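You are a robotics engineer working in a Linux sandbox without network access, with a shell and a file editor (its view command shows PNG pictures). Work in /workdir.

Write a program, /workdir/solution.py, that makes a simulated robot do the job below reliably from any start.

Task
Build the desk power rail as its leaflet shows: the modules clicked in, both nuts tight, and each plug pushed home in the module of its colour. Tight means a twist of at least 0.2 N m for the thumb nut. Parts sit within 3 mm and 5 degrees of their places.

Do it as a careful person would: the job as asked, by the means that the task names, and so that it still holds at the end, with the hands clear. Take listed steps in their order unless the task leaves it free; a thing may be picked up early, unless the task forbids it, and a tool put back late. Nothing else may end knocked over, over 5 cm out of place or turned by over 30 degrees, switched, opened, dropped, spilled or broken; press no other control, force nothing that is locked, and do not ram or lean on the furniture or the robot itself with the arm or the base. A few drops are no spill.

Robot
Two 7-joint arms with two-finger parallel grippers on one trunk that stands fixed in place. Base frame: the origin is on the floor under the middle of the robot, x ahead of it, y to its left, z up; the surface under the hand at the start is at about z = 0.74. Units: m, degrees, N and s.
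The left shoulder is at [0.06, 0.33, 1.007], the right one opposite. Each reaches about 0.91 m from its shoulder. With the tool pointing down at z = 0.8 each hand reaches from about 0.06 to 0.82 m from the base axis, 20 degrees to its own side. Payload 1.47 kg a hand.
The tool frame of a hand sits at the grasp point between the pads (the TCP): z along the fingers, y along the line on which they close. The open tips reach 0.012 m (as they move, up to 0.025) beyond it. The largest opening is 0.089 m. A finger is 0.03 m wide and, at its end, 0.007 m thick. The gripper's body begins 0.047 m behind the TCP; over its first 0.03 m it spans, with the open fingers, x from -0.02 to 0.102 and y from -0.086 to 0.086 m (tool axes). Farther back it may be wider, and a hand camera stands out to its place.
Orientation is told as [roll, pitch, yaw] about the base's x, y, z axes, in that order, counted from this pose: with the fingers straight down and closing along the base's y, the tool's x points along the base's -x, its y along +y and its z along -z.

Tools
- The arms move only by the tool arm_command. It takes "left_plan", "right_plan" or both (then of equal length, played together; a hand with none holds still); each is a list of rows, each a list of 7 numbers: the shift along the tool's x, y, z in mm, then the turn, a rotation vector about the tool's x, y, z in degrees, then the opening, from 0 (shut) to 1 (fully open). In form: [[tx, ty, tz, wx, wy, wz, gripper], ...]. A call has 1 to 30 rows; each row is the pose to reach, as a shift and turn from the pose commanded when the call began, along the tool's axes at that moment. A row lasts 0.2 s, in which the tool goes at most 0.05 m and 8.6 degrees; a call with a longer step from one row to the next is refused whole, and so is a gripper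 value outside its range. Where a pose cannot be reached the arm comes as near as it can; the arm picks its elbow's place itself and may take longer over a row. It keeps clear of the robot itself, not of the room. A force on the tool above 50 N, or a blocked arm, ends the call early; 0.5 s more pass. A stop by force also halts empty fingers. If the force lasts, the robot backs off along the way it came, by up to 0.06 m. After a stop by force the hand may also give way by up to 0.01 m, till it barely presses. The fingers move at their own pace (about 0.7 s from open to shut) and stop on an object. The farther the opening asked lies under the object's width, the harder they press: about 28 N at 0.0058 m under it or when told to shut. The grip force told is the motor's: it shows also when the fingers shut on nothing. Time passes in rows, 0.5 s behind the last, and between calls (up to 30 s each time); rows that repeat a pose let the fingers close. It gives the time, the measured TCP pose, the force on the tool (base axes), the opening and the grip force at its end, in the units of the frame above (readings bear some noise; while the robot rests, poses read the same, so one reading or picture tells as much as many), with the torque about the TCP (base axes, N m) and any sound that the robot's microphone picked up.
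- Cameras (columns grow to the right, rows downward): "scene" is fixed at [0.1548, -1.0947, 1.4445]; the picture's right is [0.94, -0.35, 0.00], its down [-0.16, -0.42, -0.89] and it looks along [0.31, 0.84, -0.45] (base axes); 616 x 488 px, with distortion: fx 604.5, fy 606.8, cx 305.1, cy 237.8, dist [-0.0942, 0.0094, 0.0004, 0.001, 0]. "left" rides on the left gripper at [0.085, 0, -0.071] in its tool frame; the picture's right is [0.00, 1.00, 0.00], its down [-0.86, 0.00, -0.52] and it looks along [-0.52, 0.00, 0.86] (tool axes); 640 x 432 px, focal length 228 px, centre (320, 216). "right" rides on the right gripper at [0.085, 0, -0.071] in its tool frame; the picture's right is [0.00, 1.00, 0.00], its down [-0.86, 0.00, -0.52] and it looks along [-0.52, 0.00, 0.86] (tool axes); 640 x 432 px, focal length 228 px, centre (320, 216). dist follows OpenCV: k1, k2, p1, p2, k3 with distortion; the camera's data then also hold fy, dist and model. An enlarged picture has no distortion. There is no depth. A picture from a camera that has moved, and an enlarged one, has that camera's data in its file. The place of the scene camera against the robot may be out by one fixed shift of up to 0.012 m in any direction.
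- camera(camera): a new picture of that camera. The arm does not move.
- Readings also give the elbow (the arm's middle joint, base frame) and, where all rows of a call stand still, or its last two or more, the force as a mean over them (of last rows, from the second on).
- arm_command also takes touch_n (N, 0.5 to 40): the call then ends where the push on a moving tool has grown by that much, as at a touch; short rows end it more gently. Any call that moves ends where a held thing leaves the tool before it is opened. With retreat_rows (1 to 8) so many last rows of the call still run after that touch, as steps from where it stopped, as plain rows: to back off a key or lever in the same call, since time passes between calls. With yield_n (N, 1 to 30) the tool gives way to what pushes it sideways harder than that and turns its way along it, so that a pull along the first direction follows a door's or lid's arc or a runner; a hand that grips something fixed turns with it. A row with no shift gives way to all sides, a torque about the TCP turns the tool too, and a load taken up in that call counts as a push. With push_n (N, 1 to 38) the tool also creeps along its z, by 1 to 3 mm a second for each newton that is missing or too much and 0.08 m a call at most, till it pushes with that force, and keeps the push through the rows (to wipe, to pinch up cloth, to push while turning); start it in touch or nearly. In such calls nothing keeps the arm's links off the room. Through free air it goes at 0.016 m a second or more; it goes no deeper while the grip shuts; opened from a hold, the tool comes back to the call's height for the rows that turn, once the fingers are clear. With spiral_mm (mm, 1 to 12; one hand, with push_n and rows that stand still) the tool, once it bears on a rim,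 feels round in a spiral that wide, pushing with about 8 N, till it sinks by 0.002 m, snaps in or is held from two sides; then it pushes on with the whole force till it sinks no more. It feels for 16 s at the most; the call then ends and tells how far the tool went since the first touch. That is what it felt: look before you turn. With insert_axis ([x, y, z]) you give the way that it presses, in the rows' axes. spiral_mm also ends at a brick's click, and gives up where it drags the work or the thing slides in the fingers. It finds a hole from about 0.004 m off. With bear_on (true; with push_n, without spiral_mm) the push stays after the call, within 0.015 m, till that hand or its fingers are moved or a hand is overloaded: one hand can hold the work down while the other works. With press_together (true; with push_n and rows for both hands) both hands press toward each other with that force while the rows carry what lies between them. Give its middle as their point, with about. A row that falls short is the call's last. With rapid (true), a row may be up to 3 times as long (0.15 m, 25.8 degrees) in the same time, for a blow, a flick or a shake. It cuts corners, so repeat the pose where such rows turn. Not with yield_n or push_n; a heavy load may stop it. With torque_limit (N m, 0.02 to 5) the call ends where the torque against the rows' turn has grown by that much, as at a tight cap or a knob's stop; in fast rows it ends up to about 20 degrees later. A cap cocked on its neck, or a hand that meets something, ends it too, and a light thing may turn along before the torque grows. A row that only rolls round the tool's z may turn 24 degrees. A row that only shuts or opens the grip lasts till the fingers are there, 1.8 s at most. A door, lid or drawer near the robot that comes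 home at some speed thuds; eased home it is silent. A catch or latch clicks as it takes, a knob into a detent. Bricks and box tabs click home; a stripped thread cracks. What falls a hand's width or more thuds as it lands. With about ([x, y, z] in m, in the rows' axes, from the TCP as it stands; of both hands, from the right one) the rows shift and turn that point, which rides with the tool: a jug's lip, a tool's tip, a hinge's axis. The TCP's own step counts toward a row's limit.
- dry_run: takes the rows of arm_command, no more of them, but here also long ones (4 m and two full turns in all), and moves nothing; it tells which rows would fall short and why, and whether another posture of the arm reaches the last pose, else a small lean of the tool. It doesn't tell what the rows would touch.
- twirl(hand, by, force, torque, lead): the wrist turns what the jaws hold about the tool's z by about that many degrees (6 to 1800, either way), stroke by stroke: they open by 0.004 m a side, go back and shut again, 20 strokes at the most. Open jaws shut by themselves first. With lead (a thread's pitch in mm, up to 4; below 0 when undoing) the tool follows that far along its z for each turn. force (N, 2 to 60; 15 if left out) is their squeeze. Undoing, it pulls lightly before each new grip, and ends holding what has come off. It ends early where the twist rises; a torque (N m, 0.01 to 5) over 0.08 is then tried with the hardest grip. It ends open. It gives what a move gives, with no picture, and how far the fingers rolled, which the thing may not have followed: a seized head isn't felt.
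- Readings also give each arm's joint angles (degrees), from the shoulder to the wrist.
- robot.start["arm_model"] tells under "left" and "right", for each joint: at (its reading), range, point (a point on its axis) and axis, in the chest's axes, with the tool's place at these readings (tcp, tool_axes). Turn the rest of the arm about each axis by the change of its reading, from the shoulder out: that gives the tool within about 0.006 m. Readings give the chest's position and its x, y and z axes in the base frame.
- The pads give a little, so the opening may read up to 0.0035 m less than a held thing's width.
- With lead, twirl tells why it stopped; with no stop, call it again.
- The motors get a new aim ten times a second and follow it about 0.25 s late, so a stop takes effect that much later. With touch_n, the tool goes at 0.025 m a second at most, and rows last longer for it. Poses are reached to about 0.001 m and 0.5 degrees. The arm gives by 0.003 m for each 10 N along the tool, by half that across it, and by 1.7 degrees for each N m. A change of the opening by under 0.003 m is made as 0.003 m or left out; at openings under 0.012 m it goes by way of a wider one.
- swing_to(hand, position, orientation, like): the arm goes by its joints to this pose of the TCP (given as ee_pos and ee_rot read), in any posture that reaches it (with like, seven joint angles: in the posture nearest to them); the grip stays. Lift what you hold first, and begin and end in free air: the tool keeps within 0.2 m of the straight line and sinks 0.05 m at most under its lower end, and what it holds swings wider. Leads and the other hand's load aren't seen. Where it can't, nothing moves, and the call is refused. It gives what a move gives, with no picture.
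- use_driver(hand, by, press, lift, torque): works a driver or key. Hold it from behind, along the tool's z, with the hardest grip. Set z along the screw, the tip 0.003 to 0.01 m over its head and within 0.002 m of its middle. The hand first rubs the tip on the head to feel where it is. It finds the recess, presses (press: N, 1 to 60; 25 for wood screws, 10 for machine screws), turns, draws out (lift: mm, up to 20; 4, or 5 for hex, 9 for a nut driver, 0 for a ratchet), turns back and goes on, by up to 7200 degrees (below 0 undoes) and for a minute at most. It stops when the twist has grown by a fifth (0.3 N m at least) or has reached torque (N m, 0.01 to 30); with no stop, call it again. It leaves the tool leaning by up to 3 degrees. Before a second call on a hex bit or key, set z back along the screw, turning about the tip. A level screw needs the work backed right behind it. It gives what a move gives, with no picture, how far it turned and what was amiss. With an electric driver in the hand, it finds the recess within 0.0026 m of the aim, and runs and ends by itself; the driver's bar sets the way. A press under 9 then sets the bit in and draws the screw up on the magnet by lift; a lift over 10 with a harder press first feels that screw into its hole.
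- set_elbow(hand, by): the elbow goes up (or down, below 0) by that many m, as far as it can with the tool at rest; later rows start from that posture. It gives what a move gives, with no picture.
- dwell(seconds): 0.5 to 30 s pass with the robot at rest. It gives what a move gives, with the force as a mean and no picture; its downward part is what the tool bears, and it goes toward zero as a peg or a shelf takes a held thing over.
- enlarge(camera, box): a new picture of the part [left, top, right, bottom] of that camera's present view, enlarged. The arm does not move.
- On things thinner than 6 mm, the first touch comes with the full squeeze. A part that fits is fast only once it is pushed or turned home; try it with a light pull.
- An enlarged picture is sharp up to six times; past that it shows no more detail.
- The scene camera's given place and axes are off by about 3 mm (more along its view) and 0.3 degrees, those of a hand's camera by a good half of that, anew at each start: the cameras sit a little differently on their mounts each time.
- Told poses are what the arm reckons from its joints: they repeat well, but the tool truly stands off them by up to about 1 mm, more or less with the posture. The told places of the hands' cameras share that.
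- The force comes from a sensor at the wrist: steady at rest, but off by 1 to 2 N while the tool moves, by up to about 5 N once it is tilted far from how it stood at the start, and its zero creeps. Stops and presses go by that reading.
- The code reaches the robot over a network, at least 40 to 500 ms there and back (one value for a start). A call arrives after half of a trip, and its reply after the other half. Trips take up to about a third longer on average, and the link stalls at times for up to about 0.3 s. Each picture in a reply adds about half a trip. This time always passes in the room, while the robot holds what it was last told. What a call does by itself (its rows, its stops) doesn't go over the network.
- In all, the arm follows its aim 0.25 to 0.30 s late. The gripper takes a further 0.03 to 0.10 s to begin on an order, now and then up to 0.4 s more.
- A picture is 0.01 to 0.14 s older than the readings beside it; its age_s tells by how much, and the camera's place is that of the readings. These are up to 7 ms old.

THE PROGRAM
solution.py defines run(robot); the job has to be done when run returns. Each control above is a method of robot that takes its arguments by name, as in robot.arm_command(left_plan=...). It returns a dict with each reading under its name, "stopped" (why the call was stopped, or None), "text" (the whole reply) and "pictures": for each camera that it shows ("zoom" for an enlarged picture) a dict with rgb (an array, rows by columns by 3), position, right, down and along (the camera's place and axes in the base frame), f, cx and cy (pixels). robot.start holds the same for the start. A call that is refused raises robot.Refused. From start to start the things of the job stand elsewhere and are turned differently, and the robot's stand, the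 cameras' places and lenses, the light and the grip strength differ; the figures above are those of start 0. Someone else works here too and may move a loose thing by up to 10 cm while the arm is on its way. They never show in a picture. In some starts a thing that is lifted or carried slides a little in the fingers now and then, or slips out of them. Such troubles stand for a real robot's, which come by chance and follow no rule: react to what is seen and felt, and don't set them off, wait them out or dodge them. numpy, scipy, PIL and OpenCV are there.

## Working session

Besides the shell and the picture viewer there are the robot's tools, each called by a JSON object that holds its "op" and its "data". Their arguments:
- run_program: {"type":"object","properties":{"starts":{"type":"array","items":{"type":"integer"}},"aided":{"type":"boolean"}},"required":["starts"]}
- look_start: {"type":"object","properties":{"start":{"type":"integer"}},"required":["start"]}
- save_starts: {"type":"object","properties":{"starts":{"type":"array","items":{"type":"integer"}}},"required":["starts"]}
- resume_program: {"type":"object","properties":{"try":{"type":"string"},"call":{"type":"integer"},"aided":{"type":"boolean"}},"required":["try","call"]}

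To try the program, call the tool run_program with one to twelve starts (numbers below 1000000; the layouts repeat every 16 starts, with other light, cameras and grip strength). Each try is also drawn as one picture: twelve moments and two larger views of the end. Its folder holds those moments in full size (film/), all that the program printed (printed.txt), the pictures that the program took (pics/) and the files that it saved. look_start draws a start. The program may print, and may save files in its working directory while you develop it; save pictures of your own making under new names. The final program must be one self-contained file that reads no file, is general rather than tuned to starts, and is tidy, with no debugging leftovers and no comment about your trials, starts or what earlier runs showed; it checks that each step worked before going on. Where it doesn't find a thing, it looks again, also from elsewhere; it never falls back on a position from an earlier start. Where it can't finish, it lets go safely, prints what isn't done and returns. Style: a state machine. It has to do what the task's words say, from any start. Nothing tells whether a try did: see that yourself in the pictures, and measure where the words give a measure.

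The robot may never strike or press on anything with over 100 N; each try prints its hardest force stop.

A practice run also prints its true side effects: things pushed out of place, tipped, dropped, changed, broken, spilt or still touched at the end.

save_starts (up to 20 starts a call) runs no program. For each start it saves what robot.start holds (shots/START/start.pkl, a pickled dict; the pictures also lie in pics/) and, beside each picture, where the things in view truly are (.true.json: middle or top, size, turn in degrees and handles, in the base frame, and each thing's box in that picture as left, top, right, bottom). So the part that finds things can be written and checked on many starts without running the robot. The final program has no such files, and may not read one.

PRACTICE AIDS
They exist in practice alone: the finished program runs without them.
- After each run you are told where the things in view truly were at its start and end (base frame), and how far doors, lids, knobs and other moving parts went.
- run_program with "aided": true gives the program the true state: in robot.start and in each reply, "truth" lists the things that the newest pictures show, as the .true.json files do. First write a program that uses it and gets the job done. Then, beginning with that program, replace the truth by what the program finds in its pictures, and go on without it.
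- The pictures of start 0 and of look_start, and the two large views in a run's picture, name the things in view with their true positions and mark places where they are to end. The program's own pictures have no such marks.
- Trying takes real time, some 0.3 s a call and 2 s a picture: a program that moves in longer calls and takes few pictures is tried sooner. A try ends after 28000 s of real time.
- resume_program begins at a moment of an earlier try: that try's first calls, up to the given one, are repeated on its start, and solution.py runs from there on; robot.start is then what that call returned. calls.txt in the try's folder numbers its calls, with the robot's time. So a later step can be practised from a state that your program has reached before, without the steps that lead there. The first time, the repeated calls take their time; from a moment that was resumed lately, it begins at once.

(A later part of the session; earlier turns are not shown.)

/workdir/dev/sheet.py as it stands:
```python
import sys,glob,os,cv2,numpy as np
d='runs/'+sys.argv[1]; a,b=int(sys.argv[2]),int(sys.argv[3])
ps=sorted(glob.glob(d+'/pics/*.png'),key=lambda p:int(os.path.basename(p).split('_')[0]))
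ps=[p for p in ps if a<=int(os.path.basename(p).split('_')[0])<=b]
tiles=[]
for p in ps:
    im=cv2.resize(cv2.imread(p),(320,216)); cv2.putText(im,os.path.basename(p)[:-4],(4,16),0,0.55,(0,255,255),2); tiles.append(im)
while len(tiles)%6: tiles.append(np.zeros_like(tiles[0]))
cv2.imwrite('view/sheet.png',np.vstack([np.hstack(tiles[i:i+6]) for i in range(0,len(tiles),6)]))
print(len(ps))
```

{"op": "run_program", "data": {"starts": [259,260,261,262,263,264,265,266,267,268,269,271]}}

```text
start 259: the program ran to its end; ended at 1807 s after 762 calls; force stops 0; side effects: none; picture: runs/045_start259/film.png
truly, at the start (base frame, m): end block middle [0.751, -0.136, 0.769], turned 144.0 degrees; end block middle [0.737, -0.013, 0.769], turned 70.0 degrees; rail fascia middle [0.625, 0.065, 0.763], turned -90.0 degrees; switch module middle [0.485, 0.408, 0.774], turned 89.0 degrees; white socket module middle [0.68, 0.425, 0.772], turned -104.0 degrees; white socket module middle [0.611, 0.31, 0.772], turned -34.0 degrees; red socket module middle [0.7, 0.133, 0.772], turned -56.0 degrees; blank module middle [0.59, -0.246, 0.769], turned -152.0 degrees; usb module middle [0.659, -0.303, 0.769], turned 31.0 degrees; phone module middle [0.751, -0.338, 0.763], turned -90.0 degrees; network module middle [0.51, -0.19, 0.772], turned -90.0 degrees; audio module middle [0.6, -0.19, 0.772], turned -90.0 degrees; video module middle [0.488, -0.315, 0.769], turned -98.0 degrees; thumb nut middle [0.651, -0.205, 0.765], turned 180.0 degrees; thumb nut middle [0.746, -0.228, 0.765], turned 135.0 degrees; red charger middle [0.71, 0.365, 0.787], turned -90.0 degrees
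truly, at the end (base frame, m): end block middle [0.529, -0.117, 0.774], turned -90.0 degrees; end block middle [0.528, 0.245, 0.774], turned 90.0 degrees; rail fascia middle [0.528, 0.064, 0.782], turned -90.0 degrees; switch module middle [0.529, 0.202, 0.779], turned -90.0 degrees; white socket module middle [0.529, 0.156, 0.777], turned 90.0 degrees; white socket module middle [0.529, 0.11, 0.777], turned 90.0 degrees; red socket module middle [0.529, 0.064, 0.777], turned -90.0 degrees; blank module middle [0.529, 0.029, 0.777], turned 90.0 degrees; usb module middle [0.529, 0.007, 0.777], turned -90.0 degrees; phone module middle [0.529, -0.016, 0.777], turned -90.0 degrees; network module middle [0.529, -0.039, 0.777], turned -90.0 degrees; audio module middle [0.529, -0.062, 0.777], turned -90.0 degrees; video module middle [0.529, -0.085, 0.777], turned -90.0 degrees; thumb nut middle [0.529, 0.246, 0.795], turned -32.0 degrees; thumb nut middle [0.529, -0.116, 0.795], turned -104.0 degrees; orange usb stick middle [0.529, 0.007, 0.8], turned -90.0 degrees
The power rail is built.

start 260: the program ran to its end; ended at 2080 s after 871 calls; force stops 0; side effects: none; picture: runs/045_start260/film.png
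truly, at the start (base frame, m): end block middle [0.749, -0.14, 0.769], turned 14.0 degrees; end block middle [0.705, -0.245, 0.769], turned -90.0 degrees; rail fascia middle [0.625, -0.035, 0.763], turned -90.0 degrees; switch module middle [0.628, 0.242, 0.774], turned -118.0 degrees; white socket module middle [0.43, 0.192, 0.762], turned 79.0 degrees; white socket module middle [0.574, 0.354, 0.772], turned -12.0 degrees; red socket module middle [0.7, 0.041, 0.772], turned -72.0 degrees; blank module middle [0.463, -0.34, 0.769], turned 179.0 degrees; usb module middle [0.683, -0.335, 0.769], turned 39.0 degrees; phone module middle [0.736, -0.405, 0.769], turned -36.0 degrees; network module middle [0.6, -0.442, 0.751], turned -97.0 degrees; audio module middle [0.573, -0.356, 0.769], turned -70.0 degrees; video module middle [0.456, -0.399, 0.769], turned 171.0 degrees; thumb nut middle [0.733, -0.348, 0.765], turned 5.0 degrees; thumb nut middle [0.761, -0.23, 0.765], turned -1.0 degrees; red charger middle [0.71, 0.265, 0.787], turned -90.0 degrees
truly, at the end (base frame, m): end block middle [0.529, -0.217, 0.774], turned 90.0 degrees; rail fascia middle [0.529, -0.036, 0.782], turned -90.0 degrees; switch module middle [0.53, 0.103, 0.779], turned -90.0 degrees; white socket module middle [0.53, 0.01, 0.777], turned 90.0 degrees; white socket module middle [0.53, 0.056, 0.777], turned 90.0 degrees; red socket module middle [0.53, -0.036, 0.777], turned -90.0 degrees; blank module middle [0.53, -0.071, 0.777], turned -90.0 degrees; usb module middle [0.53, -0.093, 0.777], turned -90.0 degrees; phone module middle [0.529, -0.116, 0.777], turned -90.0 degrees; network module middle [0.529, -0.139, 0.777], turned -90.0 degrees; audio module middle [0.529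, -0.162, 0.777], turned -90.0 degrees; video module middle [0.529, -0.185, 0.777], turned -90.0 degrees; thumb nut middle [0.529, -0.216, 0.795], turned 120.0 degrees; thumb nut middle [0.53, 0.146, 0.795], turned -29.0 degrees; red charger middle [0.53, -0.036, 0.8], turned -90.0 degrees; orange usb stick middle [0.53, -0.093, 0.8], turned -90.0 degrees
Setback with the usb module, could not line the part up over its seat: the part slipped from the fingers.
Setback with the red charger, could not line the part up over its seat: the part slipped from the fingers.
The power rail is built.

start 261: the program ran to its end; ended at 1876 s after 810 calls; force stops 0; side effects: none; picture: runs/045_start261/film.png
truly, at the start (base frame, m): end block middle [0.725, -0.024, 0.769], turned -3.0 degrees; end block middle [0.699, 0.086, 0.769], turned 159.0 degrees; rail fascia middle [0.625, 0.115, 0.763], turned -90.0 degrees; switch module middle [0.491, 0.378, 0.774], turned 31.0 degrees; white socket module middle [0.609, 0.385, 0.772], turned -7.0 degrees; white socket module middle [0.488, 0.535, 0.763], turned -99.0 degrees; red socket module middle [0.695, 0.473, 0.772], turned -137.0 degrees; blank module middle [0.51, -0.195, 0.772], turned -90.0 degrees; usb module middle [0.701, -0.293, 0.761], turned -90.0 degrees; phone module middle [0.584, -0.228, 0.769], turned -146.0 degrees; network module middle [0.432, -0.17, 0.76], turned -177.0 degrees; audio module middle [0.651, -0.148, 0.769], turned -144.0 degrees; video module middle [0.504, -0.156, 0.769], turned 104.0 degrees; thumb nut middle [0.739, -0.167, 0.765], turned 8.0 degrees; thumb nut middle [0.734, -0.215, 0.765], turned 24.0 degrees; red charger middle [0.71, 0.415, 0.787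], turned -90.0 degrees
truly, at the end (base frame, m): end block middle [0.529, 0.295, 0.774], turned 90.0 degrees; rail fascia middle [0.529, 0.114, 0.782], turned -90.0 degrees; switch module middle [0.529, 0.252, 0.779], turned 90.0 degrees; white socket module middle [0.529, 0.16, 0.777], turned 90.0 degrees; white socket module middle [0.529, 0.206, 0.777], turned 90.0 degrees; red socket module middle [0.529, 0.114, 0.777], turned -90.0 degrees; blank module middle [0.529, 0.08, 0.777], turned -90.0 degrees; usb module middle [0.529, 0.056, 0.777], turned -90.0 degrees; phone module middle [0.529, 0.033, 0.777], turned -90.0 degrees; network module middle [0.529, 0.01, 0.777], turned -90.0 degrees; audio module middle [0.529, -0.013, 0.777], turned -90.0 degrees; video module middle [0.529, -0.036, 0.777], turned -90.0 degrees; thumb nut middle [0.529, 0.295, 0.795], turned 119.0 degrees; thumb nut middle [0.529, -0.067, 0.795], turned 134.0 degrees; red charger middle [0.53, 0.114, 0.8], turned -90.0 degrees; orange usb stick middle [0.53, 0.056, 0.8], turned -90.0 degrees
The power rail is built.

start 262: the program ran to its end; ended at 2078 s after 834 calls; force stops 0; side effects: none; picture: runs/045_start262/film.png
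truly, at the start (base frame, m): end block middle [0.743, -0.209, 0.769], turned 166.0 degrees; end block middle [0.707, -0.28, 0.769], turned -11.0 degrees; rail fascia middle [0.61, -0.111, 0.763], turned -87.0 degrees; switch module middle [0.52, 0.227, 0.774], turned 150.0 degrees; white socket module middle [0.684, 0.336, 0.763], turned -82.0 degrees; white socket module middle [0.458, 0.133, 0.772], turned 19.0 degrees; red socket module middle [0.456, -0.044, 0.772], turned -36.0 degrees; blank module middle [0.508, -0.49, 0.762], turned -90.0 degrees; usb module middle [0.392, -0.331, 0.751], turned 170.0 degrees; phone module middle [0.685, -0.467, 0.769], turned -104.0 degrees; network module middle [0.742, -0.469, 0.769], turned -92.0 degrees; audio module middle [0.746, -0.396, 0.769], turned -33.0 degrees; video module middle [0.444, -0.492, 0.751], turned -150.0 degrees; thumb nut middle [0.567, -0.359, 0.765], turned 93.0 degrees; thumb nut middle [0.616, -0.41, 0.765], turned -2.0 degrees; red charger middle [0.71, 0.215, 0.787], turned -90.0 degrees
truly, at the end (base frame, m): end block middle [0.529, 0.096, 0.774], turned 90.0 degrees; end block middle [0.53, -0.266, 0.774], turned -90.0 degrees; rail fascia middle [0.529, -0.086, 0.782], turned -90.0 degrees; switch module middle [0.529, 0.052, 0.779], turned -90.0 degrees; white socket module middle [0.529, 0.006, 0.777], turned 90.0 degrees; white socket module middle [0.529, -0.04, 0.777], turned -90.0 degrees; red socket module middle [0.529, -0.086, 0.777], turned -90.0 degrees; blank module middle [0.529, -0.119, 0.777], turned 90.0 degrees; usb module middle [0.529, -0.143, 0.777], turned -90.0 degrees; phone module middle [0.529, -0.166, 0.777], turned -90.0 degrees; network module middle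 [0.529, -0.189, 0.777], turned -90.0 degrees; audio module middle [0.529, -0.212, 0.777], turned -90.0 degrees; video module middle [0.529, -0.235, 0.777], turned -90.0 degrees; thumb nut middle [0.529, 0.096, 0.795], turned -154.0 degrees; thumb nut middle [0.529, -0.266, 0.795], turned 101.0 degrees; red charger middle [0.529, -0.086, 0.8], turned -90.0 degrees
Setback with the video module, could not set the part on the table for a better grasp: the part slipped from the fingers.
The power rail is built.

start 263: the program ran to its end; ended at 1940 s after 833 calls; force stops 0; side effects: none; picture: runs/045_start263/film.png
truly, at the start (base frame, m): end block middle [0.696, -0.059, 0.769], turned 53.0 degrees; end block middle [0.709, 0.113, 0.769], turned 142.0 degrees; rail fascia middle [0.625, 0.115, 0.763], turned -90.0 degrees; switch module middle [0.43, 0.293, 0.764], turned 176.0 degrees; white socket module middle [0.716, 0.489, 0.772], turned 20.0 degrees; white socket module middle [0.571, 0.482, 0.772], turned 54.0 degrees; red socket module middle [0.465, 0.37, 0.772], turned 133.0 degrees; blank module middle [0.577, -0.156, 0.769], turned 124.0 degrees; usb module middle [0.6, -0.195, 0.772], turned -90.0 degrees; phone module middle [0.703, -0.251, 0.769], turned 162.0 degrees; network module middle [0.428, -0.239, 0.751], turned 59.0 degrees; audio module middle [0.495, -0.146, 0.769], turned 144.0 degrees; video module middle [0.532, -0.312, 0.754], turned -32.0 degrees; thumb nut middle [0.606, -0.314, 0.747], turned -107.0 degrees; thumb nut middle [0.548, -0.234, 0.765], turned 3.0 degrees; red charger middle [0.71, 0.415, 0.787], turned -90.0 degrees
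truly, at the end (base frame, m): end block middle [0.529, -0.067, 0.774], turned 90.0 degrees; end block middle [0.529, 0.296, 0.774], turned -90.0 degrees; rail fascia middle [0.529, 0.113, 0.782], turned -90.0 degrees; switch module middle [0.529, 0.252, 0.779], turned 90.0 degrees; white socket module middle [0.529, 0.206, 0.777], turned -90.0 degrees; white socket module middle [0.529, 0.16, 0.777], turned -90.0 degrees; red socket module middle [0.529, 0.114, 0.777], turned -90.0 degrees; blank module middle [0.529, 0.079, 0.777], turned -90.0 degrees; usb module middle [0.529, 0.057, 0.777], turned -90.0 degrees; phone module middle [0.529, 0.033, 0.777], turned -90.0 degrees; network module middle [0.529, 0.01, 0.777], turned -90.0 degrees; audio module middle [0.529, -0.013, 0.777], turned -90.0 degrees; video module middle [0.529, -0.036, 0.777], turned -90.0 degrees; thumb nut middle [0.529, -0.067, 0.795], turned -59.0 degrees; thumb nut middle [0.529, 0.295, 0.795], turned 122.0 degrees; red charger middle [0.529, 0.114, 0.8], turned -90.0 degrees
Setback with the second thumb nut, could not set the part on the table for a better grasp: a pose was out of reach.
The power rail is built.

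start 264: the program ran to its end; ended at 2026 s after 872 calls; force stops 0; side effects: none; picture: runs/045_start264/film.png
truly, at the start (base frame, m): end block middle [0.738, -0.055, 0.769], turned 39.0 degrees; end block middle [0.723, 0.043, 0.769], turned -5.0 degrees; rail fascia middle [0.625, 0.115, 0.763], turned -90.0 degrees; switch module middle [0.6, 0.455, 0.774], turned 54.0 degrees; white socket module middle [0.7, 0.495, 0.772], turned 5.0 degrees; white socket module middle [0.458, 0.305, 0.772], turned 13.0 degrees; red socket module middle [0.466, 0.486, 0.772], turned 71.0 degrees; blank module middle [0.44, -0.167, 0.762], turned 180.0 degrees; usb module middle [0.395, -0.261, 0.751], turned 158.0 degrees; phone module middle [0.757, -0.217, 0.769], turned 15.0 degrees; network module middle [0.515, -0.191, 0.769], turned 162.0 degrees; audio module middle [0.625, -0.195, 0.769], turned -94.0 degrees; video module middle [0.51, -0.25, 0.772], turned -90.0 degrees; thumb nut middle [0.656, -0.258, 0.765], turned 39.0 degrees; thumb nut middle [0.688, -0.188, 0.765], turned 125.0 degrees; red charger middle [0.71, 0.415, 0.787], turned -90.0 degrees
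truly, at the end (base frame, m): end block middle [0.529, -0.066, 0.774], turned 90.0 degrees; end block middle [0.529, 0.296, 0.774], turned -90.0 degrees; rail fascia middle [0.528, 0.115, 0.782], turned -90.0 degrees; switch module middle [0.529, 0.253, 0.779], turned -90.0 degrees; white socket module middle [0.529, 0.207, 0.777], turned -90.0 degrees; white socket module middle [0.529, 0.161, 0.777], turned -90.0 degrees; red socket module middle [0.529, 0.115, 0.777], turned -90.0 degrees; blank module middle [0.529, 0.081, 0.777], turned -90.0 degrees; usb module middle [0.529, 0.057, 0.777], turned -90.0 degrees; phone module middle [0.529, 0.034, 0.777], turned -90.0 degrees; network module middle [0.529, 0.011, 0.777], turned -90.0 degrees; audio module middle [0.529, -0.012, 0.777], turned -90.0 degrees; video module middle [0.529, -0.035, 0.777], turned -90.0 degrees; thumb nut middle [0.529, -0.066, 0.795], turned 145.0 degrees; thumb nut middle [0.529, 0.296, 0.795], turned -68.0 degrees; red charger middle [0.529, 0.115, 0.8], turned -90.0 degrees
Setback with the blank module, could not take the part: the blank module has moved.
Setback with the blank module, could not look closely at the part: the blank module is not where it was seen.
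Setback with the first thumb nut, could not line the part up over its seat: the part slipped from the fingers.
The power rail is built.

start 265: the program ran to its end; ended at 2070 s after 773 calls; force stops 0; side effects: none; picture: runs/045_start265/film.png
truly, at the start (base frame, m): end block middle [0.703, -0.028, 0.769], turned -152.0 degrees; end block middle [0.699, -0.176, 0.769], turned -118.0 degrees; rail fascia middle [0.625, -0.035, 0.763], turned -90.0 degrees; switch module middle [0.6, 0.23, 0.774], turned -90.0 degrees; white socket module middle [0.689, 0.331, 0.772], turned 57.0 degrees; white socket module middle [0.431, 0.355, 0.762], turned 79.0 degrees; red socket module middle [0.5, 0.275, 0.772], turned 173.0 degrees; blank module middle [0.596, -0.3, 0.769], turned 92.0 degrees; usb module middle [0.451, -0.435, 0.763], turned -103.0 degrees; phone module middle [0.53, -0.325, 0.769], turned -50.0 degrees; network module middle [0.68, -0.399, 0.769], turned -122.0 degrees; audio module middle [0.428, -0.365, 0.754], turned -178.0 degrees; video module middle [0.655, -0.336, 0.769], turned 30.0 degrees; thumb nut middle [0.755, -0.293, 0.765], turned 114.0 degrees; thumb nut middle [0.737, -0.36, 0.765], turned 81.0 degrees; red charger middle [0.71, 0.265, 0.787], turned -90.0 degrees
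truly, at the end (base frame, m): end block middle [0.53, 0.146, 0.774], turned 90.0 degrees; end block middle [0.529, -0.216, 0.774], turned 90.0 degrees; rail fascia middle [0.529, -0.036, 0.782], turned -90.0 degrees; switch module middle [0.53, 0.102, 0.779], turned 90.0 degrees; white socket module middle [0.53, 0.011, 0.777], turned 90.0 degrees; white socket module middle [0.53, 0.057, 0.777], turned 90.0 degrees; red socket module middle [0.53, -0.036, 0.777], turned -90.0 degrees; blank module middle [0.53, -0.07, 0.777], turned -90.0 degrees; usb module middle [0.53, -0.093, 0.777], turned -90.0 degrees; phone module middle [0.53, -0.116, 0.777], turned -90.0 degrees; network module middle [0.53, -0.139, 0.777], turned -90.0 degrees; audio module middle [0.529, -0.162, 0.777], turned -90.0 degrees; video module middle [0.529, -0.184, 0.777], turned -90.0 degrees; thumb nut middle [0.531, 0.146, 0.795], turned -126.0 degrees; thumb nut middle [0.529, -0.216, 0.795], turned -155.0 degrees; red charger middle [0.53, -0.036, 0.8], turned -90.0 degrees
The power rail is built.

start 266: the program ran to its end; ended at 1037 s after 503 calls; force stops 2, the hardest at 55 N; side effects: none; picture: runs/045_start266/film.png
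truly, at the start (base frame, m): end block middle [0.598, -0.226, 0.769], turned -99.0 degrees; end block middle [0.766, -0.07, 0.769], turned 73.0 degrees; rail fascia middle [0.675, 0.015, 0.763], turned -90.0 degrees; switch module middle [0.763, 0.074, 0.774], turned 135.0 degrees; white socket module middle [0.484, 0.322, 0.763], turned 79.0 degrees; white socket module middle [0.747, 0.401, 0.772], turned 50.0 degrees; red socket module middle [0.51, 0.24, 0.772], turned 113.0 degrees; blank module middle [0.656, -0.35, 0.769], turned 126.0 degrees; usb module middle [0.468, -0.357, 0.751], turned -156.0 degrees; phone module middle [0.751, -0.427, 0.751], turned -97.0 degrees; network module middle [0.579, -0.364, 0.769], turned -95.0 degrees; audio module middle [0.512, -0.308, 0.769], turned -165.0 degrees; video module middle [0.585, -0.283, 0.769], turned 106.0 degrees; thumb nut middle [0.666, -0.281, 0.765], turned 51.0 degrees; thumb nut middle [0.808, -0.262, 0.765], turned 38.0 degrees; red charger middle [0.76, 0.315, 0.787], turned -90.0 degrees
truly, at the end (base frame, m): end block middle [0.598, -0.226, 0.769], turned -99.0 degrees; end block middle [0.766, -0.07, 0.769], turned 73.0 degrees; rail fascia middle [0.675, 0.015, 0.763], turned -90.0 degrees; switch module middle [0.366, 0.134, 0.767], turned 119.0 degrees; white socket module middle [0.411, 0.055, 0.77], turned -60.0 degrees; white socket module middle [0.389, 0.095, 0.768], turned 120.0 degrees; red socket module middle [0.435, 0.014, 0.775], turned -60.0 degrees; blank module middle [0.656, -0.35, 0.769], turned 130.0 degrees; usb module middle [0.468, -0.357, 0.751], turned -156.0 degrees; phone module middle [0.751, -0.427, 0.751], turned -97.0 degrees; network module middle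 [0.579, -0.364, 0.769], turned -95.0 degrees; audio module middle [0.512, -0.308, 0.769], turned -165.0 degrees; video module middle [0.585, -0.283, 0.769], turned 106.0 degrees; thumb nut middle [0.666, -0.281, 0.765], turned 51.0 degrees; thumb nut middle [0.808, -0.262, 0.765], turned 38.0 degrees; red charger middle [0.76, 0.315, 0.787], turned -90.0 degrees
Setback with the switch module, could not line the part up over its seat: the part slipped from the fingers.
Setback with the switch module, could not look closely at the part: the switch module is not where it was seen.
Setback with the switch module, could not look closely at the part: the switch module is not where it was seen.
Setback with the switch module, could not take the part: the switch module has moved.
Setback with the switch module, could not take the part: the switch module has moved.
Setback with the switch module, could not take the part: the switch module has moved.
Setback with the red socket module, could not put the part in: stopped in row 3 (left hand): the force on the tool passed its limit at 50 N (the readings are from after the stop); the commanded pose is now the measured one.
Setback with the red socket module, could not line the part up over its seat: the part or its seat is not to be made out.
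Setback with the red socket module, could not line the part up over its seat: the part or its seat is not to be made out.
Setback with the red socket module, could not take the part: stopped in row 3 (left hand): the force on the tool passed its limit at 55 N (the readings are from after the stop); the commanded pose is now the measured one.
Setback with the red socket module, could not take the part: the red socket module has moved.
Setback with the red socket module, could not take the part: the fingers missed the red socket module.
Setback with the red socket module, could not take the part: the fingers missed the red socket module.
Setback with the red socket module, could not take the part: the red socket module has moved.
Setback with the red socket module, could not look closely at the part: the red socket module is not where it was seen.
Setback with the red socket module, could not take the part: the red socket module has moved.
Not done (could not take the part: the red socket module has moved): red socket module, blank module, usb module, phone module, network module, audio module, video module, first end block, second end block, fascia, first thumb nut, second thumb nut, red charger, usb stick, network tester, video stick.

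start 267: the simulator could not run this start; take another

start 268: the simulator could not run this start; take another

start 269: the program ran to its end; ended at 1993 s after 853 calls; force stops 0; side effects: none; picture: runs/045_start269/film.png
truly, at the start (base frame, m): end block middle [0.712, -0.03, 0.769], turned -153.0 degrees; end block middle [0.732, -0.109, 0.769], turned -8.0 degrees; rail fascia middle [0.625, -0.035, 0.763], turned -90.0 degrees; switch module middle [0.433, 0.272, 0.765], turned 170.0 degrees; white socket module middle [0.735, 0.348, 0.772], turned 76.0 degrees; white socket module middle [0.578, 0.205, 0.772], turned -87.0 degrees; red socket module middle [0.456, 0.145, 0.772], turned -9.0 degrees; blank module middle [0.757, -0.37, 0.769], turned -16.0 degrees; usb module middle [0.738, -0.444, 0.761], turned -86.0 degrees; phone module middle [0.586, -0.408, 0.769], turned -69.0 degrees; network module middle [0.461, -0.315, 0.769], turned 160.0 degrees; audio module middle [0.64, -0.32, 0.769], turned 125.0 degrees; video module middle [0.51, -0.447, 0.751], turned 93.0 degrees; thumb nut middle [0.662, -0.418, 0.765], turned -66.0 degrees; thumb nut middle [0.757, -0.195, 0.765], turned -11.0 degrees; red charger middle [0.71, 0.265, 0.787], turned -90.0 degrees
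truly, at the end (base frame, m): end block middle [0.53, 0.145, 0.774], turned 90.0 degrees; end block middle [0.529, -0.216, 0.774], turned 90.0 degrees; rail fascia middle [0.53, -0.036, 0.782], turned -90.0 degrees; switch module middle [0.53, 0.102, 0.779], turned 90.0 degrees; white socket module middle [0.53, 0.056, 0.777], turned -90.0 degrees; white socket module middle [0.53, 0.01, 0.777], turned 90.0 degrees; red socket module middle [0.53, -0.036, 0.777], turned -90.0 degrees; blank module middle [0.53, -0.07, 0.777], turned 90.0 degrees; usb module middle [0.53, -0.093, 0.777], turned -90.0 degrees; phone module middle [0.53, -0.116, 0.777], turned -90.0 degrees; network module middle [0.529, -0.139, 0.777], turned -90.0 degrees; audio module middle [0.529, -0.162, 0.777], turned -90.0 degrees; video module middle [0.529, -0.185, 0.777], turned -90.0 degrees; thumb nut middle [0.529, -0.216, 0.795], turned 43.0 degrees; thumb nut middle [0.53, 0.146, 0.795], turned 96.0 degrees; red charger middle [0.53, -0.036, 0.8], turned -90.0 degrees
Setback with the first white socket module, could not line the part up over its seat: the part slipped from the fingers.
The power rail is built.

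start 271: the program ran to its end; ended at 1866 s after 786 calls; force stops 0; side effects: none; picture: runs/045_start271/film.png
truly, at the start (base frame, m): end block middle [0.741, -0.015, 0.769], turned -158.0 degrees; end block middle [0.746, 0.053, 0.769], turned 53.0 degrees; rail fascia middle [0.625, 0.065, 0.763], turned -90.0 degrees; switch module middle [0.614, 0.492, 0.764], turned -89.0 degrees; white socket module middle [0.474, 0.431, 0.772], turned 161.0 degrees; white socket module middle [0.515, 0.347, 0.772], turned -92.0 degrees; red socket module middle [0.691, 0.141, 0.772], turned 98.0 degrees; blank module middle [0.428, -0.242, 0.751], turned -33.0 degrees; usb module middle [0.6, -0.245, 0.772], turned -90.0 degrees; phone module middle [0.765, -0.307, 0.769], turned -73.0 degrees; network module middle [0.53, -0.22, 0.769], turned 143.0 degrees; audio module middle [0.657, -0.225, 0.769], turned 18.0 degrees; video module middle [0.51, -0.3, 0.772], turned -90.0 degrees; thumb nut middle [0.585, -0.302, 0.765], turned -130.0 degrees; thumb nut middle [0.667, -0.304, 0.765], turned -51.0 degrees; red charger middle [0.71, 0.365, 0.787], turned -90.0 degrees
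truly, at the end (base frame, m): end block middle [0.529, -0.117, 0.774], turned -90.0 degrees; end block middle [0.529, 0.246, 0.774], turned 90.0 degrees; rail fascia middle [0.529, 0.063, 0.782], turned -90.0 degrees; switch module middle [0.529, 0.202, 0.779], turned 90.0 degrees; white socket module middle [0.529, 0.156, 0.777], turned -90.0 degrees; white socket module middle [0.529, 0.11, 0.777], turned 90.0 degrees; red socket module middle [0.529, 0.064, 0.777], turned -90.0 degrees; blank module middle [0.529, 0.029, 0.777], turned 90.0 degrees; usb module middle [0.529, 0.006, 0.777], turned -90.0 degrees; phone module middle [0.529, -0.016, 0.777], turned -90.0 degrees; network module middle [0.529, -0.039, 0.777], turned -90.0 degrees; audio module middle [0.529, -0.062, 0.777], turned -90.0 degrees; video module middle [0.529, -0.085, 0.777], turned -90.0 degrees; thumb nut middle [0.529, 0.245, 0.795], turned -14.0 degrees; thumb nut middle [0.529, -0.117, 0.795], turned 75.0 degrees; red charger middle [0.53, 0.064, 0.8], turned -90.0 degrees
The power rail is built.
```

View /workdir/runs/045_start266/film.png

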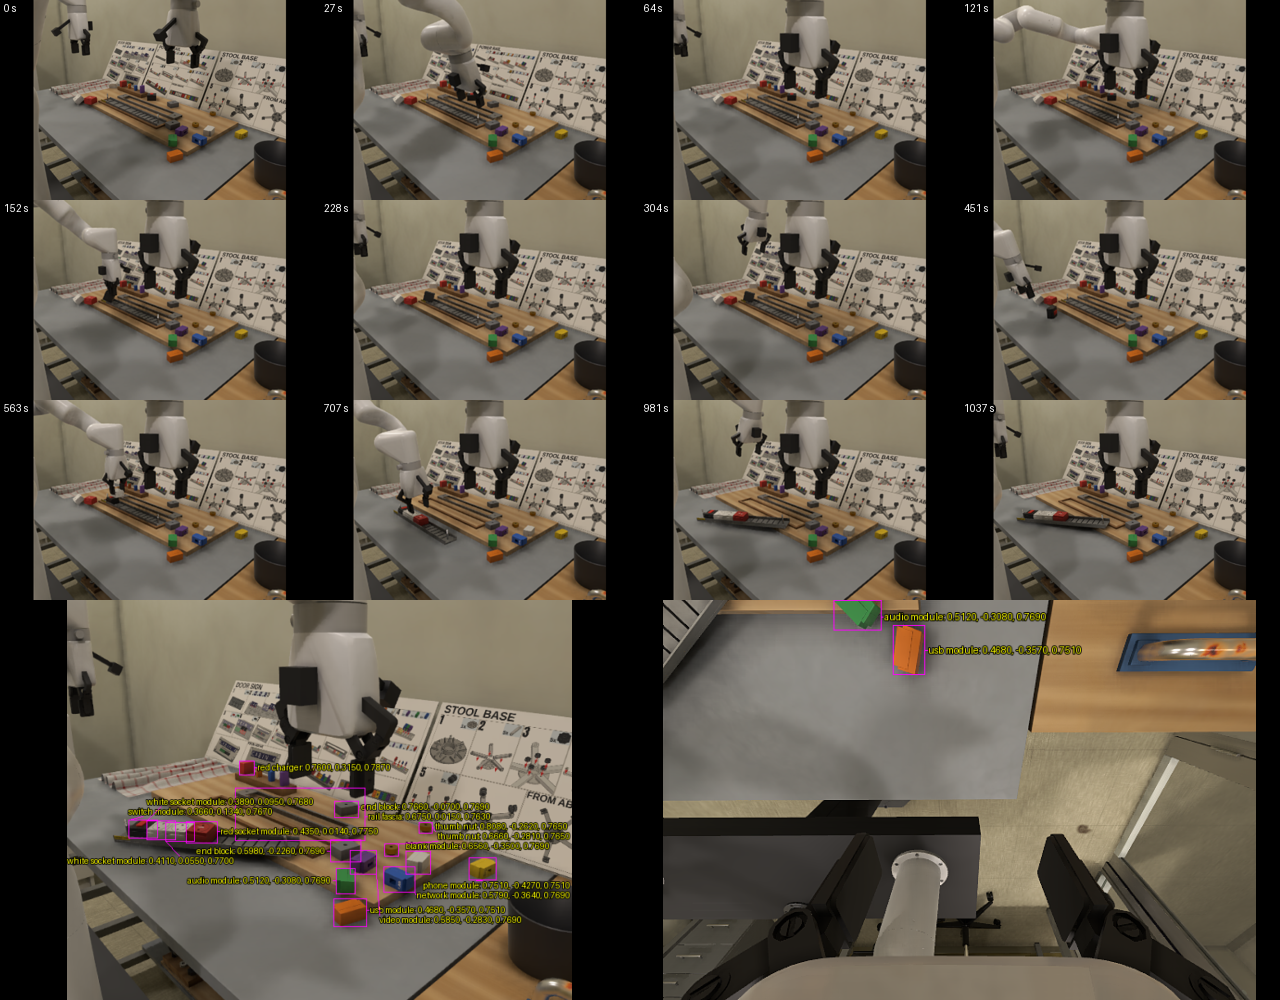

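```bash
cd /workdir && md5sum solution.py && ls runs/045_start266/pics | grep png | tr '\n' ' ' | sed 's/_zoom.png//g'
```

```text
2ecd63440ca3eb702852917ae12d2a10  solution.py
000_left.png 000_right.png 000_scene.png 005 006 010 011 014_right.png 016 019 023 025 028 030 033 035 040 046 049 051 055 058 061 074 077 098 100 103 105 107 109 113 115 117 120 124 126 130 132 134 136 140 142 144 146 150 152 155 158 160 162 165 171 173 175 179 181 183 188 190 192 196 199 201 205 207 210 217 223 226 228 235 245 247 249 257 259 274 276 278 280 282 290 292 304 306 308 310 313 321 323 336 338 340 342 344 353 355 364 366 372 374 377 384 386 388 394 396 402 409 411 413 415 421 423 425 434 436 439 443 445 448 456 458 460 462 466 468 470 472 476 478 481 492 494 496 498 502 504 506 508 510 512 514 518 520 523 526 528 530 533 535 537 539 542 544 549 
```

```bash
cd /workdir && awk '$2>655 && $2<735' runs/045_start266/calls.txt | tr '\n' ';'; cat dev/map.py; python3 dev/sheet.py 045_start266 74 413
```

```text
305 655.2 s arm_command;306 657.1 s arm_command;307 658.8 s arm_command;308 659.8 s arm_command;309 661.2 s arm_command;310 667.3 s arm_command;311 669.3 s arm_command;312 669.4 s enlarge;313 670.9 s arm_command;314 671.0 s enlarge;315 672.3 s arm_command;316 674.3 s arm_command;317 675.9 s arm_command;318 677.5 s arm_command;319 679.2 s arm_command;320 680.8 s arm_command;321 681.8 s arm_command;322 683.6 s arm_command;323 683.6 s enlarge;324 688.4 s arm_command;325 688.4 s enlarge;326 690.3 s arm_command;327 691.3 s arm_command;328 693.1 s arm_command;329 697.0 s arm_command;330 698.2 s arm_command;331 698.3 s enlarge;332 700.8 s arm_command;333 700.9 s enlarge;334 707.4 s arm_command;335 707.5 s enlarge;336 709.0 s arm_command;337 710.9 s arm_command;338 712.6 s arm_command;339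 713.6 s arm_command;340 715.0 s arm_command;341 718.3 s arm_command;342 718.4 s enlarge;343 720.3 s arm_command;344 720.4 s enlarge;345 723.5 s arm_command;346 723.6 s enlarge;347 725.4 s arm_command;348 726.4 s arm_command;349 728.2 s arm_command;350 732.1 s arm_command;351 733.3 s arm_command;352 733.4 s enlarge;import sys,glob,os,json
d='runs/'+sys.argv[1]; a,b=int(sys.argv[2]),int(sys.argv[3])
calls=[l.split() for l in open(d+'/calls.txt') if l[0].isdigit()]
ps=sorted(glob.glob(d+'/pics/*_zoom.json'),key=lambda p:int(os.path.basename(p).split('_')[0]))
k=0;t0=0;out=[]
for c in calls:
    n,t,name=int(c[0]),float(c[1]),c[3]
    s=f'{n}:{name[:3]}({t-t0:.1f})'; t0=t
    if name=='enlarge':
        j=json.load(open(ps[k])); s+=f"[{os.path.basename(ps[k])[:-10]} {[round(v,3) for v in j['position']]}]"; k+=1
    if len(c)>4: s+=' '+' '.join(c[4:])
    if a<=n<=b: out.append(s)
print(' '.join(out))
89
```

View /workdir/view/sheet.png

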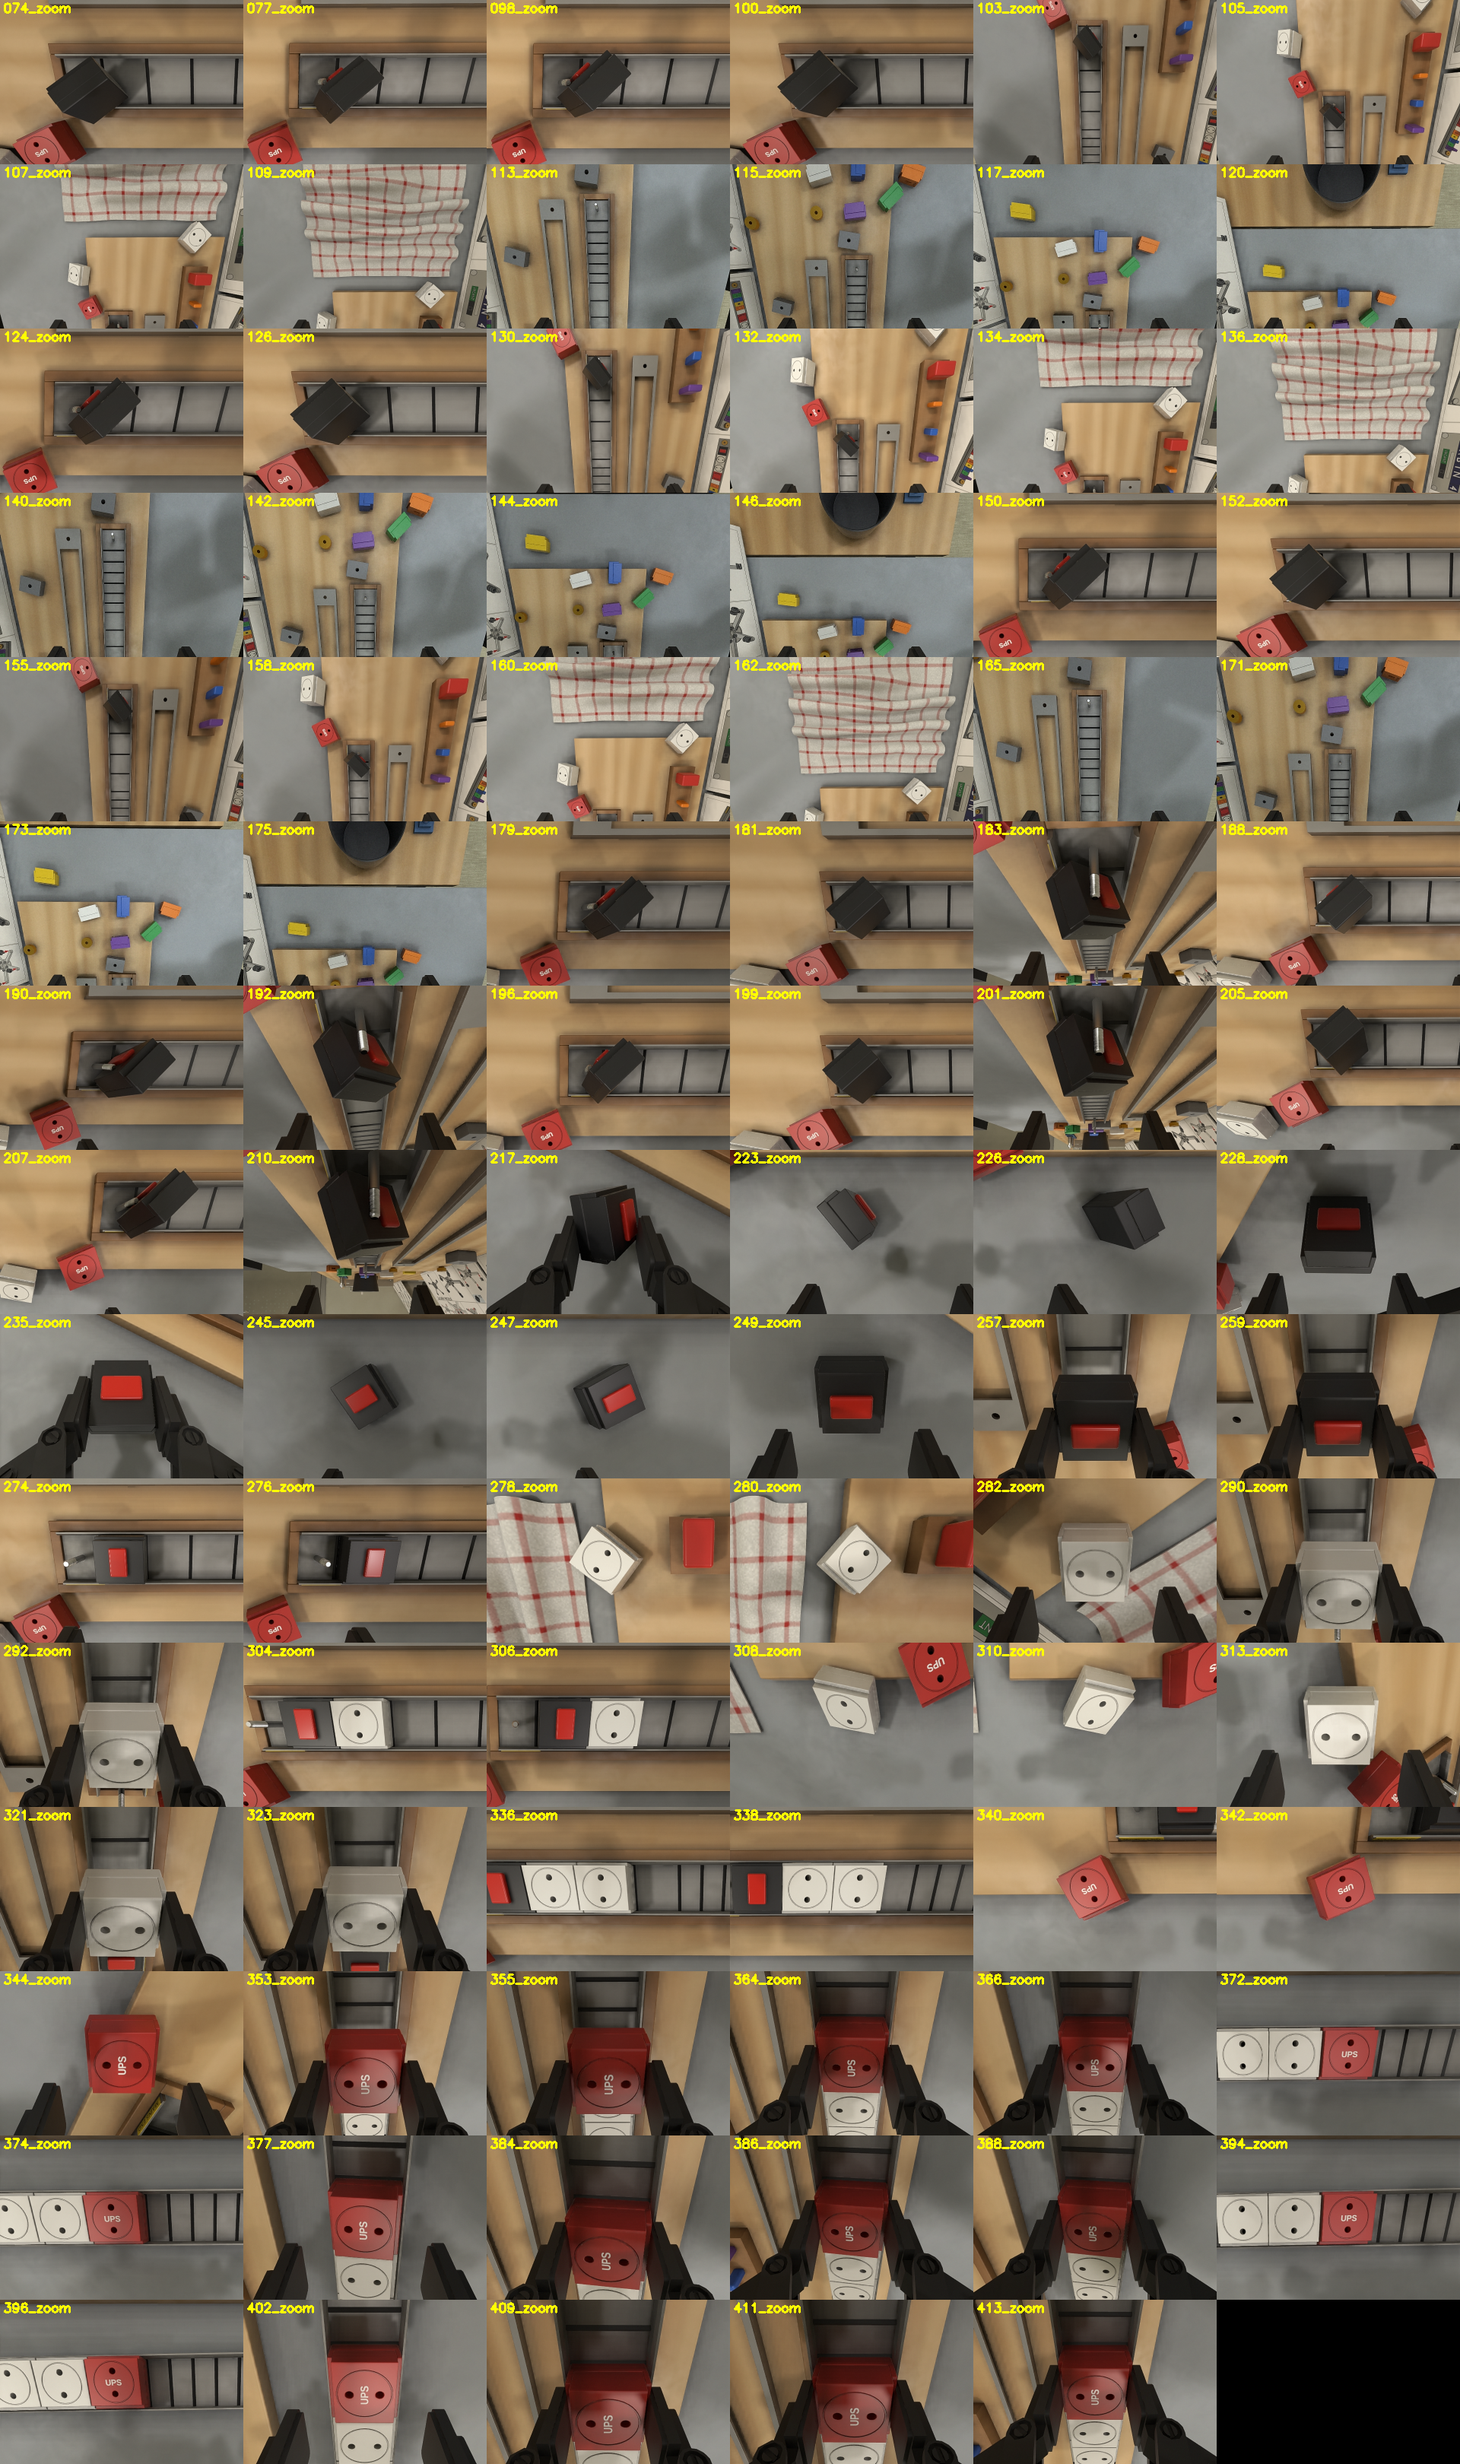

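```bash
cd /workdir && cat > solution.py <<'E'
def run(robot):
    print('\n'.join(l for l in robot.start['text'].splitlines() if not l.startswith(('right','chest','left_elbow','left joints'))))
E
```

```text
(no output)
```

{"op": "resume_program", "data": {"try": "045_start266", "call": 320}}

```text
start 266: the program ran to its end; ended at 681 s after 0 calls; force stops 0; side effects: pr ups is still touched; pr ups does not stay where it was left; picture: runs/046_start266/film.png
truly, at the start (base frame, m): end block middle [0.598, -0.226, 0.769], turned -99.0 degrees; end block middle [0.766, -0.07, 0.769], turned 73.0 degrees; rail fascia middle [0.675, 0.015, 0.763], turned -90.0 degrees; switch module middle [0.763, 0.074, 0.774], turned 135.0 degrees; white socket module middle [0.484, 0.322, 0.763], turned 79.0 degrees; white socket module middle [0.747, 0.401, 0.772], turned 50.0 degrees; red socket module middle [0.51, 0.24, 0.772], turned 113.0 degrees; blank module middle [0.656, -0.35, 0.769], turned 126.0 degrees; usb module middle [0.468, -0.357, 0.751], turned -156.0 degrees; phone module middle [0.751, -0.427, 0.751], turned -97.0 degrees; network module middle [0.579, -0.364, 0.769], turned -95.0 degrees; audio module middle [0.512, -0.308, 0.769], turned -165.0 degrees; video module middle [0.585, -0.283, 0.769], turned 106.0 degrees; thumb nut middle [0.666, -0.281, 0.765], turned 51.0 degrees; thumb nut middle [0.808, -0.262, 0.765], turned 38.0 degrees; red charger middle [0.76, 0.315, 0.787], turned -90.0 degrees
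truly, at the end (base frame, m): end block middle [0.598, -0.226, 0.769], turned -99.0 degrees; end block middle [0.766, -0.07, 0.769], turned 73.0 degrees; rail fascia middle [0.675, 0.015, 0.763], turned -90.0 degrees; switch module middle [0.58, 0.153, 0.78], turned 90.0 degrees; white socket module middle [0.58, 0.061, 0.777], turned -90.0 degrees; white socket module middle [0.58, 0.107, 0.777], turned 90.0 degrees; red socket module middle [0.58, 0.015, 0.781], turned -90.0 degrees; blank module middle [0.656, -0.35, 0.769], turned 168.0 degrees; usb module middle [0.468, -0.357, 0.751], turned -156.0 degrees; phone module middle [0.751, -0.427, 0.751], turned -97.0 degrees; network module middle [0.579, -0.364, 0.769], turned -105.0 degrees; audio module middle [0.512, -0.308, 0.769], turned -167.0 degrees; video module middle [0.585, -0.283, 0.769], turned 151.0 degrees; thumb nut middle [0.666, -0.281, 0.765], turned 51.0 degrees; thumb nut middle [0.808, -0.262, 0.765], turned 38.0 degrees; red charger middle [0.76, 0.315, 0.787], turned -90.0 degrees
time: 680.8
left_ee_pos: [0.5803, 0.0211, 0.8097]
left_ee_rot: [-1.1, 5.7, 89.9]
left_contact_force: [-2.9, 0.8, 27.8]
left_moment: [0.07, 0.08, 0.02]
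left_finger_gap: 0.0449
left_gripper_force: 27.1
left_joint angles: [5.1, 37.6, 28.8, 97.7, -17.5, 45.9, -50.0]
```

{"op": "resume_program", "data": {"try": "045_start266", "call": 321}}

```text
start 266: the program ran to its end; ended at 682 s after 0 calls; force stops 1, the hardest at 50 N; side effects: pr ups is still touched; picture: runs/047_start266/film.png
truly, at the start (base frame, m): end block middle [0.598, -0.226, 0.769], turned -99.0 degrees; end block middle [0.766, -0.07, 0.769], turned 73.0 degrees; rail fascia middle [0.675, 0.015, 0.763], turned -90.0 degrees; switch module middle [0.763, 0.074, 0.774], turned 135.0 degrees; white socket module middle [0.484, 0.322, 0.763], turned 79.0 degrees; white socket module middle [0.747, 0.401, 0.772], turned 50.0 degrees; red socket module middle [0.51, 0.24, 0.772], turned 113.0 degrees; blank module middle [0.656, -0.35, 0.769], turned 126.0 degrees; usb module middle [0.468, -0.357, 0.751], turned -156.0 degrees; phone module middle [0.751, -0.427, 0.751], turned -97.0 degrees; network module middle [0.579, -0.364, 0.769], turned -95.0 degrees; audio module middle [0.512, -0.308, 0.769], turned -165.0 degrees; video module middle [0.585, -0.283, 0.769], turned 106.0 degrees; thumb nut middle [0.666, -0.281, 0.765], turned 51.0 degrees; thumb nut middle [0.808, -0.262, 0.765], turned 38.0 degrees; red charger middle [0.76, 0.315, 0.787], turned -90.0 degrees
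truly, at the end (base frame, m): end block middle [0.598, -0.226, 0.769], turned -99.0 degrees; end block middle [0.766, -0.07, 0.769], turned 73.0 degrees; rail fascia middle [0.675, 0.015, 0.763], turned -90.0 degrees; switch module middle [0.58, 0.153, 0.78], turned 90.0 degrees; white socket module middle [0.58, 0.061, 0.777], turned -90.0 degrees; white socket module middle [0.58, 0.107, 0.777], turned 90.0 degrees; red socket module middle [0.58, 0.015, 0.778], turned -90.0 degrees; blank module middle [0.656, -0.35, 0.769], turned 129.0 degrees; usb module middle [0.468, -0.357, 0.751], turned -156.0 degrees; phone module middle [0.751, -0.427, 0.751], turned -97.0 degrees; network module middle [0.579, -0.364, 0.769], turned -96.0 degrees; audio module middle [0.512, -0.308, 0.769], turned -165.0 degrees; video module middle [0.585, -0.283, 0.769], turned 108.0 degrees; thumb nut middle [0.666, -0.281, 0.765], turned 51.0 degrees; thumb nut middle [0.808, -0.262, 0.765], turned 38.0 degrees; purple video stick middle [0.76, 0.145, 0.793], turned -90.0 degrees
time: 681.8
left_ee_pos: [0.5804, 0.0209, 0.8068]
left_ee_rot: [-1.5, 5.8, 89.8]
left_contact_force: [0.4, -0.8, -0.4]
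left_moment: [-0.05, -0.06, 0.04]
left_finger_gap: 0.0449
left_gripper_force: 27.2
left_joint angles: [5.3, 37.5, 28.5, 98.3, -17.8, 44.9, -49.8]
stops so far: 1, the hardest at 50 N
stopped in row 3 (left hand): the force on the tool passed its limit at 50 N (the readings are from after the stop); the commanded pose is now the measured one
```

{"op": "resume_program", "data": {"try": "045_start266", "call": 322}}

```text
start 266: the program ran to its end; ended at 684 s after 0 calls; force stops 1, the hardest at 50 N; side effects: pr ups is still touched; picture: runs/048_start266/film.png
truly, at the start (base frame, m): end block middle [0.598, -0.226, 0.769], turned -99.0 degrees; end block middle [0.766, -0.07, 0.769], turned 73.0 degrees; rail fascia middle [0.675, 0.015, 0.763], turned -90.0 degrees; switch module middle [0.763, 0.074, 0.774], turned 135.0 degrees; white socket module middle [0.484, 0.322, 0.763], turned 79.0 degrees; white socket module middle [0.747, 0.401, 0.772], turned 50.0 degrees; red socket module middle [0.51, 0.24, 0.772], turned 113.0 degrees; blank module middle [0.656, -0.35, 0.769], turned 126.0 degrees; usb module middle [0.468, -0.357, 0.751], turned -156.0 degrees; phone module middle [0.751, -0.427, 0.751], turned -97.0 degrees; network module middle [0.579, -0.364, 0.769], turned -95.0 degrees; audio module middle [0.512, -0.308, 0.769], turned -165.0 degrees; video module middle [0.585, -0.283, 0.769], turned 106.0 degrees; thumb nut middle [0.666, -0.281, 0.765], turned 51.0 degrees; thumb nut middle [0.808, -0.262, 0.765], turned 38.0 degrees; red charger middle [0.76, 0.315, 0.787], turned -90.0 degrees
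truly, at the end (base frame, m): end block middle [0.598, -0.226, 0.769], turned -99.0 degrees; end block middle [0.766, -0.07, 0.769], turned 73.0 degrees; rail fascia middle [0.675, 0.015, 0.763], turned -90.0 degrees; switch module middle [0.58, 0.153, 0.791], turned 90.0 degrees; white socket module middle [0.58, 0.062, 0.8], turned -90.0 degrees; white socket module middle [0.58, 0.107, 0.794], turned 90.0 degrees; red socket module middle [0.58, 0.015, 0.808], turned -90.0 degrees; blank module middle [0.656, -0.35, 0.769], turned 85.0 degrees; usb module middle [0.468, -0.357, 0.751], turned -156.0 degrees; phone module middle [0.751, -0.427, 0.751], turned -97.0 degrees; network module middle [0.579, -0.364, 0.769], turned -93.0 degrees; audio module middle [0.512, -0.308, 0.769], turned -164.0 degrees; video module middle [0.585, -0.283, 0.769], turned 90.0 degrees; thumb nut middle [0.666, -0.281, 0.765], turned 51.0 degrees; thumb nut middle [0.808, -0.262, 0.765], turned 38.0 degrees; orange usb stick middle [0.76, 0.255, 0.786], turned -90.0 degrees
time: 683.6
left_ee_pos: [0.5801, 0.0209, 0.8361]
left_ee_rot: [-1.3, 6.1, 89.9]
left_contact_force: [-0.1, 0.1, -7.5]
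left_moment: [-0.1, -0.01, -0.01]
left_finger_gap: 0.0449
left_gripper_force: 27.1
left_joint angles: [4.3, 34.8, 29.9, 97.5, -16.0, 48.4, -50.8]
stops so far: 1, the hardest at 50 N
```

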